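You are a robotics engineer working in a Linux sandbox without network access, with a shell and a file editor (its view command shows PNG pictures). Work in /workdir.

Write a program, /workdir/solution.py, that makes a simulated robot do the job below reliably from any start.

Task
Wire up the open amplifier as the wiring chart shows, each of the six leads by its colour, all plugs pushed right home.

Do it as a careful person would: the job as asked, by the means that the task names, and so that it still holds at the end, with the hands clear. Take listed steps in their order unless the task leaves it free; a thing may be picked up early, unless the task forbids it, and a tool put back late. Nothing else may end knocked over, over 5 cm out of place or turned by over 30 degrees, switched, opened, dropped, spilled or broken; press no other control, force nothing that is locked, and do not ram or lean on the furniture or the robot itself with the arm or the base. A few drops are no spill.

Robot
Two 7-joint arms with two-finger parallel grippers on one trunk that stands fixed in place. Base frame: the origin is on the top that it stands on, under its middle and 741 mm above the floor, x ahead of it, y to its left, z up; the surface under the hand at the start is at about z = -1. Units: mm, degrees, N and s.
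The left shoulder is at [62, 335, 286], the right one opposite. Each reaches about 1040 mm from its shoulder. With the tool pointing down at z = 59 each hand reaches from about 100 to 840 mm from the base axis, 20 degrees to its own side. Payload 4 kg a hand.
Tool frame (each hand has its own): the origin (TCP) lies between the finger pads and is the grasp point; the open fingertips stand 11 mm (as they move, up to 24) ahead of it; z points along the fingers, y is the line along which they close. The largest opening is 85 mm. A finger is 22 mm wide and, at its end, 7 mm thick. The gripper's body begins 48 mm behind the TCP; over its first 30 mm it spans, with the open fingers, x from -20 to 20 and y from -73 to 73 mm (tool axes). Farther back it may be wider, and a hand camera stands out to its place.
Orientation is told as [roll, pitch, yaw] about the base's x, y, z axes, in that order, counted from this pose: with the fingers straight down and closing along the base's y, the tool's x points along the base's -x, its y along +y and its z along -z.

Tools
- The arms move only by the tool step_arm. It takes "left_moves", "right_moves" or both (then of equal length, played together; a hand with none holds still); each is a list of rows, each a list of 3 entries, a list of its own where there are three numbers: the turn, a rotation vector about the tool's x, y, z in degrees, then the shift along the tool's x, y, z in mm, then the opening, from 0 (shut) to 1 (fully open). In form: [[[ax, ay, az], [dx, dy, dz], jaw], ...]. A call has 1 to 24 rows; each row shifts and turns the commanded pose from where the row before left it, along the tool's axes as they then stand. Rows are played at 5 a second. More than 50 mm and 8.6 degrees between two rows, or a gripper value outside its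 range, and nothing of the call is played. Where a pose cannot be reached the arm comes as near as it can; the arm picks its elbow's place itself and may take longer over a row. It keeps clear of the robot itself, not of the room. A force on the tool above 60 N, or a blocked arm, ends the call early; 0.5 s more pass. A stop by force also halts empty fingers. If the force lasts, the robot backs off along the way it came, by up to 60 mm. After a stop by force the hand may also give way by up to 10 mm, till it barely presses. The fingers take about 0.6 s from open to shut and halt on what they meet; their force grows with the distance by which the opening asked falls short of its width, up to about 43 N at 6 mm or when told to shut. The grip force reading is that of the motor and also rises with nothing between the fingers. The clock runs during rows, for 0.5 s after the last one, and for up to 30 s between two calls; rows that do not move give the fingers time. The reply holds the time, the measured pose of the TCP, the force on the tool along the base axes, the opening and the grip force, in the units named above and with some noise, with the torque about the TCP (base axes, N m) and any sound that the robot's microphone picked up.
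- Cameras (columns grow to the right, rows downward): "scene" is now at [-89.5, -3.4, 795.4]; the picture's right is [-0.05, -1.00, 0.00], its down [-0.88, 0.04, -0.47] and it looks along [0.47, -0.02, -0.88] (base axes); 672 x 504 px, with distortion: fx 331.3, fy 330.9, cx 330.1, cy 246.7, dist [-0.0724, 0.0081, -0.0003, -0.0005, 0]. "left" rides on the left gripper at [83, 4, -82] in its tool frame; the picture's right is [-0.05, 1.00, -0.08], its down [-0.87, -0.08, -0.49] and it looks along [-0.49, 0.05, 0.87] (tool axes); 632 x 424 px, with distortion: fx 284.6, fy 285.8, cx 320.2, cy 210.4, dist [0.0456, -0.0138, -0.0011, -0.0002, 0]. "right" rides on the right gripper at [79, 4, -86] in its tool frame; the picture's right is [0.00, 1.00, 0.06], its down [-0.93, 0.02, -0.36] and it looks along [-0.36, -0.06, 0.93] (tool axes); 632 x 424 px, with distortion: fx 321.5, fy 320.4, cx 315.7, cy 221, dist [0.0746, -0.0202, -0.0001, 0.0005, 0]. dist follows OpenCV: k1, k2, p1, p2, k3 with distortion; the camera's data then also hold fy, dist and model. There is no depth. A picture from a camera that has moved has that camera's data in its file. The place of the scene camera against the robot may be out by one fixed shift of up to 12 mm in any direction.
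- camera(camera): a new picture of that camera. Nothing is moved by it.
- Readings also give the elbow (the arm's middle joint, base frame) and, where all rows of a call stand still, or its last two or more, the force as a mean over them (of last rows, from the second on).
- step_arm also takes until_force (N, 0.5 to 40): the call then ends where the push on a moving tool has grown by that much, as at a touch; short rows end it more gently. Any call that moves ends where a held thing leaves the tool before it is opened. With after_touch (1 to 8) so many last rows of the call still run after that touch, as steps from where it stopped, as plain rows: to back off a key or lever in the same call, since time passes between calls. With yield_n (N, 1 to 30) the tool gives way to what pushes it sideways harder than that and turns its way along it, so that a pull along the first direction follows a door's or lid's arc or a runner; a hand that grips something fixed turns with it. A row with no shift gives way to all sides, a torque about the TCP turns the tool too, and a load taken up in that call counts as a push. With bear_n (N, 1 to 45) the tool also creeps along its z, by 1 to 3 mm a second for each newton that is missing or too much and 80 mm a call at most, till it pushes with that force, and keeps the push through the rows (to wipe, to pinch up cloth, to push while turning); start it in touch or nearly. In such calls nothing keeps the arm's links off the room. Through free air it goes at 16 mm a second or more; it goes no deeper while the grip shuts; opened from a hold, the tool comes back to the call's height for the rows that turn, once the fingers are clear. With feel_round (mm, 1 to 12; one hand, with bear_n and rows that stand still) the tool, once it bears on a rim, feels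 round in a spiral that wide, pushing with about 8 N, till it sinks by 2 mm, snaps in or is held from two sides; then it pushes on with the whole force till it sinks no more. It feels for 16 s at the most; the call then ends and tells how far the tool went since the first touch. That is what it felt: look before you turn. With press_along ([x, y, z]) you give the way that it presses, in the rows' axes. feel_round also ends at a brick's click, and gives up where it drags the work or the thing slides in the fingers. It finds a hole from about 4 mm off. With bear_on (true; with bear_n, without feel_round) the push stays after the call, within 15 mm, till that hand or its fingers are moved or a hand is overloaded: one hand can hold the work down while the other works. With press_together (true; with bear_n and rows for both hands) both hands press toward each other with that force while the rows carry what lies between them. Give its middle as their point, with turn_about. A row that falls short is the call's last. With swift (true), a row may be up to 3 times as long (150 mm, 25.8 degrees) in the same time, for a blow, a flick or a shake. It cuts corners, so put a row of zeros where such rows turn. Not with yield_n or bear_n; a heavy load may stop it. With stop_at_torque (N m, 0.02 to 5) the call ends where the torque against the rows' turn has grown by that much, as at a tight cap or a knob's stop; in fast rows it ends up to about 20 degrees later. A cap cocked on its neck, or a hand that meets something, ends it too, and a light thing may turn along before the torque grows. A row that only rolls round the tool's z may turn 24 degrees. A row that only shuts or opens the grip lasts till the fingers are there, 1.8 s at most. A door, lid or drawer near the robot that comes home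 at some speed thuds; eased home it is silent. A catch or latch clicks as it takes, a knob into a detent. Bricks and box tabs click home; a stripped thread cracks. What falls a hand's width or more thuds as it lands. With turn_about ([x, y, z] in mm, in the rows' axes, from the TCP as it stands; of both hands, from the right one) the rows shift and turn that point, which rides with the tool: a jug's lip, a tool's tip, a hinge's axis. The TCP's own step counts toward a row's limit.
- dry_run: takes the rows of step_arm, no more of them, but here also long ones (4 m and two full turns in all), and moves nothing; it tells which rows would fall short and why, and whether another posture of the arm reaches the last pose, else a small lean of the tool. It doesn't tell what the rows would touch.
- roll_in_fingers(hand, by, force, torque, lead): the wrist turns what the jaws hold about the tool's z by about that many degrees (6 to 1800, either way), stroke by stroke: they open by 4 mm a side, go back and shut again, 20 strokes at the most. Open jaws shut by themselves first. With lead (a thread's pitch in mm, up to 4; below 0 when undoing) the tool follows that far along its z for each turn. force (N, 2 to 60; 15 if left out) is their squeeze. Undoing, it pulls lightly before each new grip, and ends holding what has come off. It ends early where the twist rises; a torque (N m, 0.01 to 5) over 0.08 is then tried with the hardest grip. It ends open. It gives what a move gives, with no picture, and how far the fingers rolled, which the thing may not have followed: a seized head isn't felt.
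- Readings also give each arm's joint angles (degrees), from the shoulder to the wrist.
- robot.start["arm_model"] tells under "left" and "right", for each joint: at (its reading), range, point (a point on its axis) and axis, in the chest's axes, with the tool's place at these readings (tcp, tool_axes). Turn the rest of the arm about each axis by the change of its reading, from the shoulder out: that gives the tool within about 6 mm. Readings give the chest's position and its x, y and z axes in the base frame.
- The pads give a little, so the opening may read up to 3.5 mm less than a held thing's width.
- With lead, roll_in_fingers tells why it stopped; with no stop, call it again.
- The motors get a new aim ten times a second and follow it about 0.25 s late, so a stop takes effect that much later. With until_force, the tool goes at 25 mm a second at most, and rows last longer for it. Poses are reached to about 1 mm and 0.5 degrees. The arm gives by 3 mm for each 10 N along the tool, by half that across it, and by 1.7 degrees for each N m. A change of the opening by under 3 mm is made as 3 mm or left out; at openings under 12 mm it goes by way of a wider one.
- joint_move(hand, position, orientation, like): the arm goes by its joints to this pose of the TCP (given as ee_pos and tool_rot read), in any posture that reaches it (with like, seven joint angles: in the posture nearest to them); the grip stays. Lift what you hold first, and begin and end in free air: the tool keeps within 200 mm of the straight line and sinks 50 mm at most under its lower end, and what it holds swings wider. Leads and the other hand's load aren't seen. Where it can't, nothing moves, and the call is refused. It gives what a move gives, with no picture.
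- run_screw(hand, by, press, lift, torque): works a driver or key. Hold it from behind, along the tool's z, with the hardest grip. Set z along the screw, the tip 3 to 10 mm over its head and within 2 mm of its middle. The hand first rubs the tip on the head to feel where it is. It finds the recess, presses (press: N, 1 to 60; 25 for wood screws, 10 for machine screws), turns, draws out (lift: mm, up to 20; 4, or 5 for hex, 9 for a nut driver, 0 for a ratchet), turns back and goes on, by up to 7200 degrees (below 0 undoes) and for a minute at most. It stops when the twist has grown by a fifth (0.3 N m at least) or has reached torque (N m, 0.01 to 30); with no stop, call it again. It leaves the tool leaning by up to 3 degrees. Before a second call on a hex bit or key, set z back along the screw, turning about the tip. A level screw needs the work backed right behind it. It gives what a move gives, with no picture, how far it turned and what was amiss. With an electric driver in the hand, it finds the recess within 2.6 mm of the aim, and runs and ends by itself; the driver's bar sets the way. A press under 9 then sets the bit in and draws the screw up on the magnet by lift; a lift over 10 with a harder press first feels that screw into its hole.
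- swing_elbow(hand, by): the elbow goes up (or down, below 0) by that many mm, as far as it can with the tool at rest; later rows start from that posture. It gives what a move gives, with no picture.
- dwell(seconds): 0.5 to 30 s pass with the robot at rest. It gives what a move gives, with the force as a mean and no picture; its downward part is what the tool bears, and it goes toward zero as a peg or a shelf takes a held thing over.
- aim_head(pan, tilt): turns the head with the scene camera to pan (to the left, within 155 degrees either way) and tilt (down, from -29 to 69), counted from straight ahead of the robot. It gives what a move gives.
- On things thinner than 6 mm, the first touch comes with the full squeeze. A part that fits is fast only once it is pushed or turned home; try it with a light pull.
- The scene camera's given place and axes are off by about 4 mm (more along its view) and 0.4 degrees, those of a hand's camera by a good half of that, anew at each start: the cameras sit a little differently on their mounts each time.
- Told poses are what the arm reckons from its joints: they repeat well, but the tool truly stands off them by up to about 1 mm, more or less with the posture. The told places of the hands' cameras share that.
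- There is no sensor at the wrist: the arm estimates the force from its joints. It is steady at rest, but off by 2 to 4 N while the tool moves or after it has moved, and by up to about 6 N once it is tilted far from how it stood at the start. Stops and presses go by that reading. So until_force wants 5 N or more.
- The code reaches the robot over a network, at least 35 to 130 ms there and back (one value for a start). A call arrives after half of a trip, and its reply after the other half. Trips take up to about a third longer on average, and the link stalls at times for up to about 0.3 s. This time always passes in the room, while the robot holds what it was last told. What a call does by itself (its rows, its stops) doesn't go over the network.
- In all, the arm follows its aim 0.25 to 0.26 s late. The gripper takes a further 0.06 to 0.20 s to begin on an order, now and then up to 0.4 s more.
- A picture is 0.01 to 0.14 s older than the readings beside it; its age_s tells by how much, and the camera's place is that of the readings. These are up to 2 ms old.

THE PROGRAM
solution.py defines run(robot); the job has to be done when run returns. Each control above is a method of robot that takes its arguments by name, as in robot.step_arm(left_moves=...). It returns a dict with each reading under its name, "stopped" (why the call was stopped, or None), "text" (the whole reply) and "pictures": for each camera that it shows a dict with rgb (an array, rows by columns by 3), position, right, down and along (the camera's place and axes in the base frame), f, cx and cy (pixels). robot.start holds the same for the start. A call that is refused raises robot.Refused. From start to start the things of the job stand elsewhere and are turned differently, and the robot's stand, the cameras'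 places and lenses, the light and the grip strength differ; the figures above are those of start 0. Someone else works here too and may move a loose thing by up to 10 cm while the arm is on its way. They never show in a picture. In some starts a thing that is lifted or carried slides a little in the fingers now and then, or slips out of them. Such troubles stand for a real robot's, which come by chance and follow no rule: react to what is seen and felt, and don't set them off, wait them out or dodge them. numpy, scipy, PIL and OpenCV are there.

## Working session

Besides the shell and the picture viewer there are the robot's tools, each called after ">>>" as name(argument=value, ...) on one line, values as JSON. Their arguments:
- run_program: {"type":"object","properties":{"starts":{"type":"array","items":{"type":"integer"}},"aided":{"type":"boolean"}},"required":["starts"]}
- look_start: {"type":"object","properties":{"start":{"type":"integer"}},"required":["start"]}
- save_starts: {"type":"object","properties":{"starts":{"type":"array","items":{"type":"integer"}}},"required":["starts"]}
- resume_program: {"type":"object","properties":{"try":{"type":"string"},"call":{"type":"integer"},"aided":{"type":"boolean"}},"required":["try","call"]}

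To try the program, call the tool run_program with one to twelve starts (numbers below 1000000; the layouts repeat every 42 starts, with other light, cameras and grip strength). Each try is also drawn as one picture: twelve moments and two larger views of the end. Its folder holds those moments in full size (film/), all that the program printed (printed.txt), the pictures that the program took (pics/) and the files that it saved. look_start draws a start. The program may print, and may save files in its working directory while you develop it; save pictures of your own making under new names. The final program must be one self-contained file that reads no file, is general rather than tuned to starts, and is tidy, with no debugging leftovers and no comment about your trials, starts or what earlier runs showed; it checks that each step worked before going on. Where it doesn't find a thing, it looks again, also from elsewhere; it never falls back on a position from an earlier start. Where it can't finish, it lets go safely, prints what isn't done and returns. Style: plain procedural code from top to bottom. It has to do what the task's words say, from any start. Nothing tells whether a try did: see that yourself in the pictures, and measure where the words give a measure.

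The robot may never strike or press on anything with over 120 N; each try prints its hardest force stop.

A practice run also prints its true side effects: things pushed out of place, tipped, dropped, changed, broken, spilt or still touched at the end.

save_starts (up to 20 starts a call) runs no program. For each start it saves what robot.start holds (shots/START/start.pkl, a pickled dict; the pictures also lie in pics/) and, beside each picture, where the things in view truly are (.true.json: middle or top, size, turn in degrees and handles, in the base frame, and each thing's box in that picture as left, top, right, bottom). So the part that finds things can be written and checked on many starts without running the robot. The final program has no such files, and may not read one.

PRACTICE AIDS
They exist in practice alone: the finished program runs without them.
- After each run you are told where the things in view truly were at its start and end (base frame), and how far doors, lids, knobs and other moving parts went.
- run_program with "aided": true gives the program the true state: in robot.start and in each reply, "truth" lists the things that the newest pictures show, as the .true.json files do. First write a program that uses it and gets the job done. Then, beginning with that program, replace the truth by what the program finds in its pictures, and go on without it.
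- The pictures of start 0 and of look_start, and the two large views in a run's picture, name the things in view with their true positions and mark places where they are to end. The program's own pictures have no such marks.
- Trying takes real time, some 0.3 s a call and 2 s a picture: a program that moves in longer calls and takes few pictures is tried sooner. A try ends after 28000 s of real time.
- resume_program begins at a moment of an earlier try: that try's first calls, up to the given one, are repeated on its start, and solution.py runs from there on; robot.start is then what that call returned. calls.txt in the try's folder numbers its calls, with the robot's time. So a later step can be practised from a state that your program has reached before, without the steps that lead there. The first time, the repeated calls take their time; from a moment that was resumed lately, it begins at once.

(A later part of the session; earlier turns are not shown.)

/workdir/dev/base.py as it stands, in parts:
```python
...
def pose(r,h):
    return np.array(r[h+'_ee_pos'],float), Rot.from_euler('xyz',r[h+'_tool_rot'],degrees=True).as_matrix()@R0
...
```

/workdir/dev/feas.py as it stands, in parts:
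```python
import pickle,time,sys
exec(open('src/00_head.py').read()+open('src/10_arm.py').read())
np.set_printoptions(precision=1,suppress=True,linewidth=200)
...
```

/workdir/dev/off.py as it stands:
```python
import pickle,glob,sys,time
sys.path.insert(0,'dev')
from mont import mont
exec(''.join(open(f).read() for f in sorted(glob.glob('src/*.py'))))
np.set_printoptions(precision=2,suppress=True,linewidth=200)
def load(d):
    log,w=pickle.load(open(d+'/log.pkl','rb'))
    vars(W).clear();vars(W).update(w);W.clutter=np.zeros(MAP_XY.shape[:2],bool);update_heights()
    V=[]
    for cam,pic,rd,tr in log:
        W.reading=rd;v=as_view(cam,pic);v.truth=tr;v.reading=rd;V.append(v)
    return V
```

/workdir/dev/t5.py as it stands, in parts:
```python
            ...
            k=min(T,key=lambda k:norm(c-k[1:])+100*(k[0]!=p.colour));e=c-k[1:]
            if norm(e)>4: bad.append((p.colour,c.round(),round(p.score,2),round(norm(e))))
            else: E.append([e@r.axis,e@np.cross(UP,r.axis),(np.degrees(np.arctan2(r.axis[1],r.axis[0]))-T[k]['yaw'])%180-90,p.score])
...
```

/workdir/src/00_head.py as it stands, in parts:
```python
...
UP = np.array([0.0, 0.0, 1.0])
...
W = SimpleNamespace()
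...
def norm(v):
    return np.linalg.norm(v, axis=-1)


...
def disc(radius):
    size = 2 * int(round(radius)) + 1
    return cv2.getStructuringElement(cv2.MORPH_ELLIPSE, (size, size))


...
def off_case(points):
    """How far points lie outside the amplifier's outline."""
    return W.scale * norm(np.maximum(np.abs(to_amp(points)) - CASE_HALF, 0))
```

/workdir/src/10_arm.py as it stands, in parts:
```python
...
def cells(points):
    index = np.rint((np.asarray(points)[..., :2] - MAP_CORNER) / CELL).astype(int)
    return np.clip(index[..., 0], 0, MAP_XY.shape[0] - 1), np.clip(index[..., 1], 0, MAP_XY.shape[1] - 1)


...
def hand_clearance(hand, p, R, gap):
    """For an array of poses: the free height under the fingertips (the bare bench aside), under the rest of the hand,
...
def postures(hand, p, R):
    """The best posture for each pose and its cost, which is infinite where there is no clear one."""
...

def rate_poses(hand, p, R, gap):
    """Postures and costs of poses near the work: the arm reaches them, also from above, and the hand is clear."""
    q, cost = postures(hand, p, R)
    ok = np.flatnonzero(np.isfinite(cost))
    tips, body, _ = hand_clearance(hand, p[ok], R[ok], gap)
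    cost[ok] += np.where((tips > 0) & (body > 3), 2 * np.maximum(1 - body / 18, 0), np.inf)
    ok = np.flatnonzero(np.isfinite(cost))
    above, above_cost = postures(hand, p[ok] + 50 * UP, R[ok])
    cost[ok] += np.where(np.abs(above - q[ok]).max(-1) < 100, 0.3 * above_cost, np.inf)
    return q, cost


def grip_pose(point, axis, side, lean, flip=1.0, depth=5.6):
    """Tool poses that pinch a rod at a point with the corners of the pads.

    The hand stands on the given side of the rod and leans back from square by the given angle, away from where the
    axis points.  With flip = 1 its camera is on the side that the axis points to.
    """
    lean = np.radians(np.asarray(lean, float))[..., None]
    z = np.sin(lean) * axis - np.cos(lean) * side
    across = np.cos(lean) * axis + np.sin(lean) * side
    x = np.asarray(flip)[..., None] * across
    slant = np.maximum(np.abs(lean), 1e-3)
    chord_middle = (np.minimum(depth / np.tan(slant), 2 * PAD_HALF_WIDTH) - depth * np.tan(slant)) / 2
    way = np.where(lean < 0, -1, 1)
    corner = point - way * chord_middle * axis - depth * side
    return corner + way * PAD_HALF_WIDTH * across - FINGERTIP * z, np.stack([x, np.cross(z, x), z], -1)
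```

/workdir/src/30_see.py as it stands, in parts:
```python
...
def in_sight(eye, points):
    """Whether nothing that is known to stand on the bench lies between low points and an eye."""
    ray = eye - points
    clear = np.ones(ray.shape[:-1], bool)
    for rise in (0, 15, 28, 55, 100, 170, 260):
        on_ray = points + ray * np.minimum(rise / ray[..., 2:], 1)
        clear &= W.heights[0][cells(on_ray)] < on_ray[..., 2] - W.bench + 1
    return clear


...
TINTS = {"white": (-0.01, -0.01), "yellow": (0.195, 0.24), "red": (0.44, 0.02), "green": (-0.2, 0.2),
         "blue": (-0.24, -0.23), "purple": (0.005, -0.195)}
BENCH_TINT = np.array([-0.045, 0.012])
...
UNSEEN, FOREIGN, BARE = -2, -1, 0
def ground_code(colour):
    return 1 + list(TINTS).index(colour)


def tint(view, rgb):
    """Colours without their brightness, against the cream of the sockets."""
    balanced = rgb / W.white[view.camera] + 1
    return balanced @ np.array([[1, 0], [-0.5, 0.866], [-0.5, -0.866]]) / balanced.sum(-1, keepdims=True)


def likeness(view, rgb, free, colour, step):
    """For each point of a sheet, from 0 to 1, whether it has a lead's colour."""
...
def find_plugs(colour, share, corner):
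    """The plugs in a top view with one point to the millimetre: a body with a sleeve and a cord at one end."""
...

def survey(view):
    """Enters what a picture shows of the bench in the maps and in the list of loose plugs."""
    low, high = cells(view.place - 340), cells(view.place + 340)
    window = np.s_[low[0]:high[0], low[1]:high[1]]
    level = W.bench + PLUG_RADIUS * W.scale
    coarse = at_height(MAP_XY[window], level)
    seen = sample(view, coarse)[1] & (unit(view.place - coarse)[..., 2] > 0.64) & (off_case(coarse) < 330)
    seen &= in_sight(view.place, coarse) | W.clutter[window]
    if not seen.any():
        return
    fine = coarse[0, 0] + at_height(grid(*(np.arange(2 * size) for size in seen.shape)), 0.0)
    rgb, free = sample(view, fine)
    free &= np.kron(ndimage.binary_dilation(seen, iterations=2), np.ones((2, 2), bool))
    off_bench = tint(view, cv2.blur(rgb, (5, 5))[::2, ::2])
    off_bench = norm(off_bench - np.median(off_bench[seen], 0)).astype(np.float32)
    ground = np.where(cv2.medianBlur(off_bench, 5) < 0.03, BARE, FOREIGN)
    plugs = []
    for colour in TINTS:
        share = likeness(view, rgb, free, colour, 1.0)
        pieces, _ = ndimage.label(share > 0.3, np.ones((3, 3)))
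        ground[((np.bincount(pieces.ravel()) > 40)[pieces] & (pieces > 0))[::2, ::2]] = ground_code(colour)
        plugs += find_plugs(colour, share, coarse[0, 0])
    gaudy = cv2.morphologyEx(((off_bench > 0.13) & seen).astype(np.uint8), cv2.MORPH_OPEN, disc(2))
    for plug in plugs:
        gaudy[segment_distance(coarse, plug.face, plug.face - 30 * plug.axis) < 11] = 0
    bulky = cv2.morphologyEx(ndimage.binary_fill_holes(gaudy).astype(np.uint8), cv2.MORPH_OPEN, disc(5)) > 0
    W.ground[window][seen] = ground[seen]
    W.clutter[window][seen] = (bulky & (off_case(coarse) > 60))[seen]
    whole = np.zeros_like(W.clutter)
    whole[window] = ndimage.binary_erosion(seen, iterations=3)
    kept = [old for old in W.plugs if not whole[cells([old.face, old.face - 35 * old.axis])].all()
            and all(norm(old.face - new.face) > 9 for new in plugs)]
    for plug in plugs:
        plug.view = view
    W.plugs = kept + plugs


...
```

View /workdir/dev/m.png

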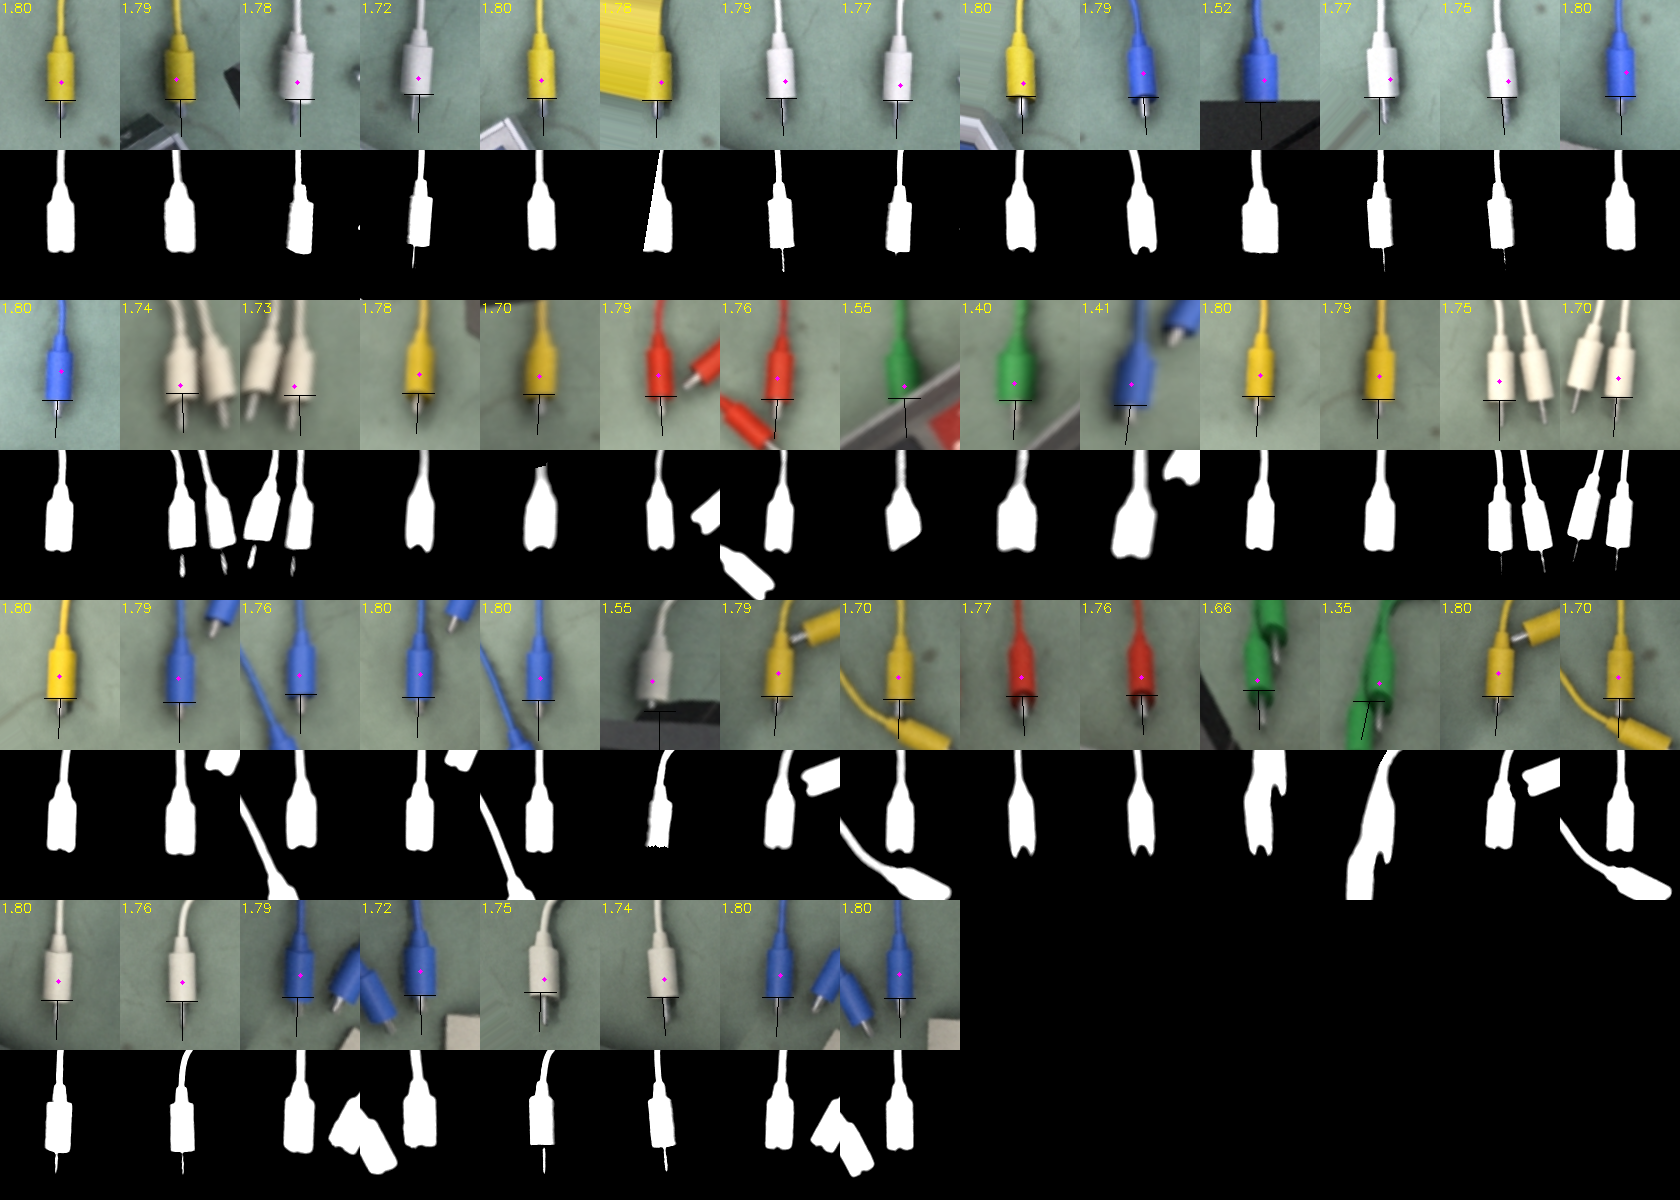

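```bash
cd /workdir && python - <<'E'
s=open('src/30_see.py').read()
s=s.replace("for rise in (0, 15, 28, 55, 100, 170, 260):","for rise in (0, 12, 24, 32, 52, 100, 170, 260):")
s=s.replace("clear &= W.heights[0][cells(on_ray)] < on_ray[..., 2] - W.bench + 1","clear &= W.heights[0][cells(on_ray)] < on_ray[..., 2] - W.bench + (-4 if rise else 1)")
old=s[s.index("    off_bench = tint(view, cv2.blur"):s.index("    whole = np.zeros_like")]
new='''    tints = tint(view, cv2.blur(rgb, (5, 5))[::2, ::2])
    bench = np.median(np.vstack([tints[seen & (norm(tints - BENCH_TINT) < 0.035)], BENCH_TINT]), 0)
    off_bench = cv2.medianBlur(norm(tints - bench).astype(np.float32), 5)
    wide = opened(ndimage.binary_fill_holes(opened(off_bench > 0.03, 2) & (W.heights[0][window] == 0) | W.clutter[window]
                                            & (off_bench > 0.03)), 8)
    wide = cv2.dilate(wide.astype(np.uint8), disc(3)) > 0
    ground = np.where(off_bench < 0.03, BARE, FOREIGN)
    plugs = []
    for colour in TINTS:
        share = likeness(view, rgb, free, colour, 1.0)
        pieces, _ = ndimage.label(share > 0.3, np.ones((3, 3)))
        ground[((np.bincount(pieces.ravel()) > 40)[pieces] & (pieces > 0))[::2, ::2] & ~wide] = ground_code(colour)
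        for plug in find_plugs(colour, share, coarse[0, 0]):
            distance = norm(coarse - plug.face + 12 * plug.axis)
            if plug.score > 1.68 or (not wide[distance < 8].any() and (off_bench[distance < 35] < 0.03).mean() > 0.3):
                plugs.append(plug)
    W.ground[window][seen] = ground[seen]
    gaudy = ndimage.binary_fill_holes(opened(wide & (off_bench > 0.13), 2))
    W.clutter[window][seen] = (gaudy & (off_case(coarse) > 60))[seen]
'''
s=s.replace(old,new)
s=s.replace('''def survey(view):''','''def opened(mask, radius):
    """What is left of a mask where a disc of so many cells' radius fits into it."""
    return cv2.morphologyEx(mask.astype(np.uint8), cv2.MORPH_OPEN, disc(radius)) > 0


def survey(view):''')
open('src/30_see.py','w').write(s)
s=open('src/10_arm.py').read()
old=s[s.index("def rate_poses"):s.index("def grip_pose")]
new='''def stand_off(p, R):
    """Where the hand comes from, and goes back to, when it works at a pose."""
    return p - 40 * R[..., 2] + 30 * UP


def rate_poses(hand, p, R, gap):
    """Postures and costs of poses at the work: the arm reaches them from their stand-offs, and the hand is clear."""
    q, cost = postures(hand, p, R)
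    for ok in np.array_split(np.flatnonzero(np.isfinite(cost)), 1 + len(p) // 2000):
        tips, body, loops = hand_clearance(hand, p[ok], R[ok], gap)
        cost[ok] += np.where((tips > 0) & (body > 3), 2 * np.maximum(1 - body / 18, 0) - np.minimum(loops, 0) / 60, np.inf)
        ok = ok[np.isfinite(cost[ok])]
        back = stand_off(p[ok], R[ok])
        back_q, back_cost = postures(hand, back, R[ok])
        clear = (np.abs(back_q - q[ok]).max(-1) < 100) & (np.minimum(*hand_clearance(hand, back, R[ok], gap)[:2]) > 0)
        cost[ok] += np.where(clear, 0.3 * back_cost, np.inf)
    return q, cost


'''
s=s.replace(old,new)
open('src/10_arm.py','w').write(s)
E
sed -i "s/if norm(e)>4: bad/if norm(e)>20: bad/; s/if r is None: bad.append.*/if r is None: r=p/" dev/t5.py; python dev/t5.py 2>&1 | sed 's/array//g; s/np.float..//g' | cut -c1-300
```

```text
start1 11s [True, True] [3, 2, 2, 2, 2, 2] ('white', ([ 518., -492.,    4.]), (1.23), 293) ('white', ([ 519., -489.,    4.]), (1.23), 291)
start10 10s [True, True] [2, 2, 2, 2, 2, 2]
start12 9s [True, True] [2, 2, 2, 2, 2, 2]
start13 9s [True, True] [2, 2, 2, 4, 2, 2]
start15 9s [True, True] [2, 2, 2, 2, 2, 2]
start16 10s [True, True] [2, 2, 1, 2, 2, 2]
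start17 10s [None, True] [2, 2, 2, 2, 2, 2]
start18 10s [True, True] [2, 2, 2, 3, 2, 2]
start2 10s [True, True] [3, 2, 2, 2, 2, 3] ('white', ([500., 206.,   1.]), (1.42), 65) ('white', ([ 391., -243.,    1.]), (1.22), 46)
start4 10s [True, True] [2, 2, 2, 2, 2, 2]
start50 9s [None, True] [2, 2, 2, 2, 2, 2]
start6 10s [True, True] [3, 2, 2, 2, 2, 3] ('white', ([ 538., -141.,   -2.]), (1.59), 155) ('white', ([ 540., -142.,   -2.]), (1.52), 157)
[[-13.24  -5.93 -77.8    1.15]
 [ -5.8   -1.61 -11.97   1.43]
 [ -0.87  -0.02   0.54   1.77]
 [  1.19   1.52  24.16   1.8 ]
 [ 18.03   4.53  88.23   1.8 ]]
```

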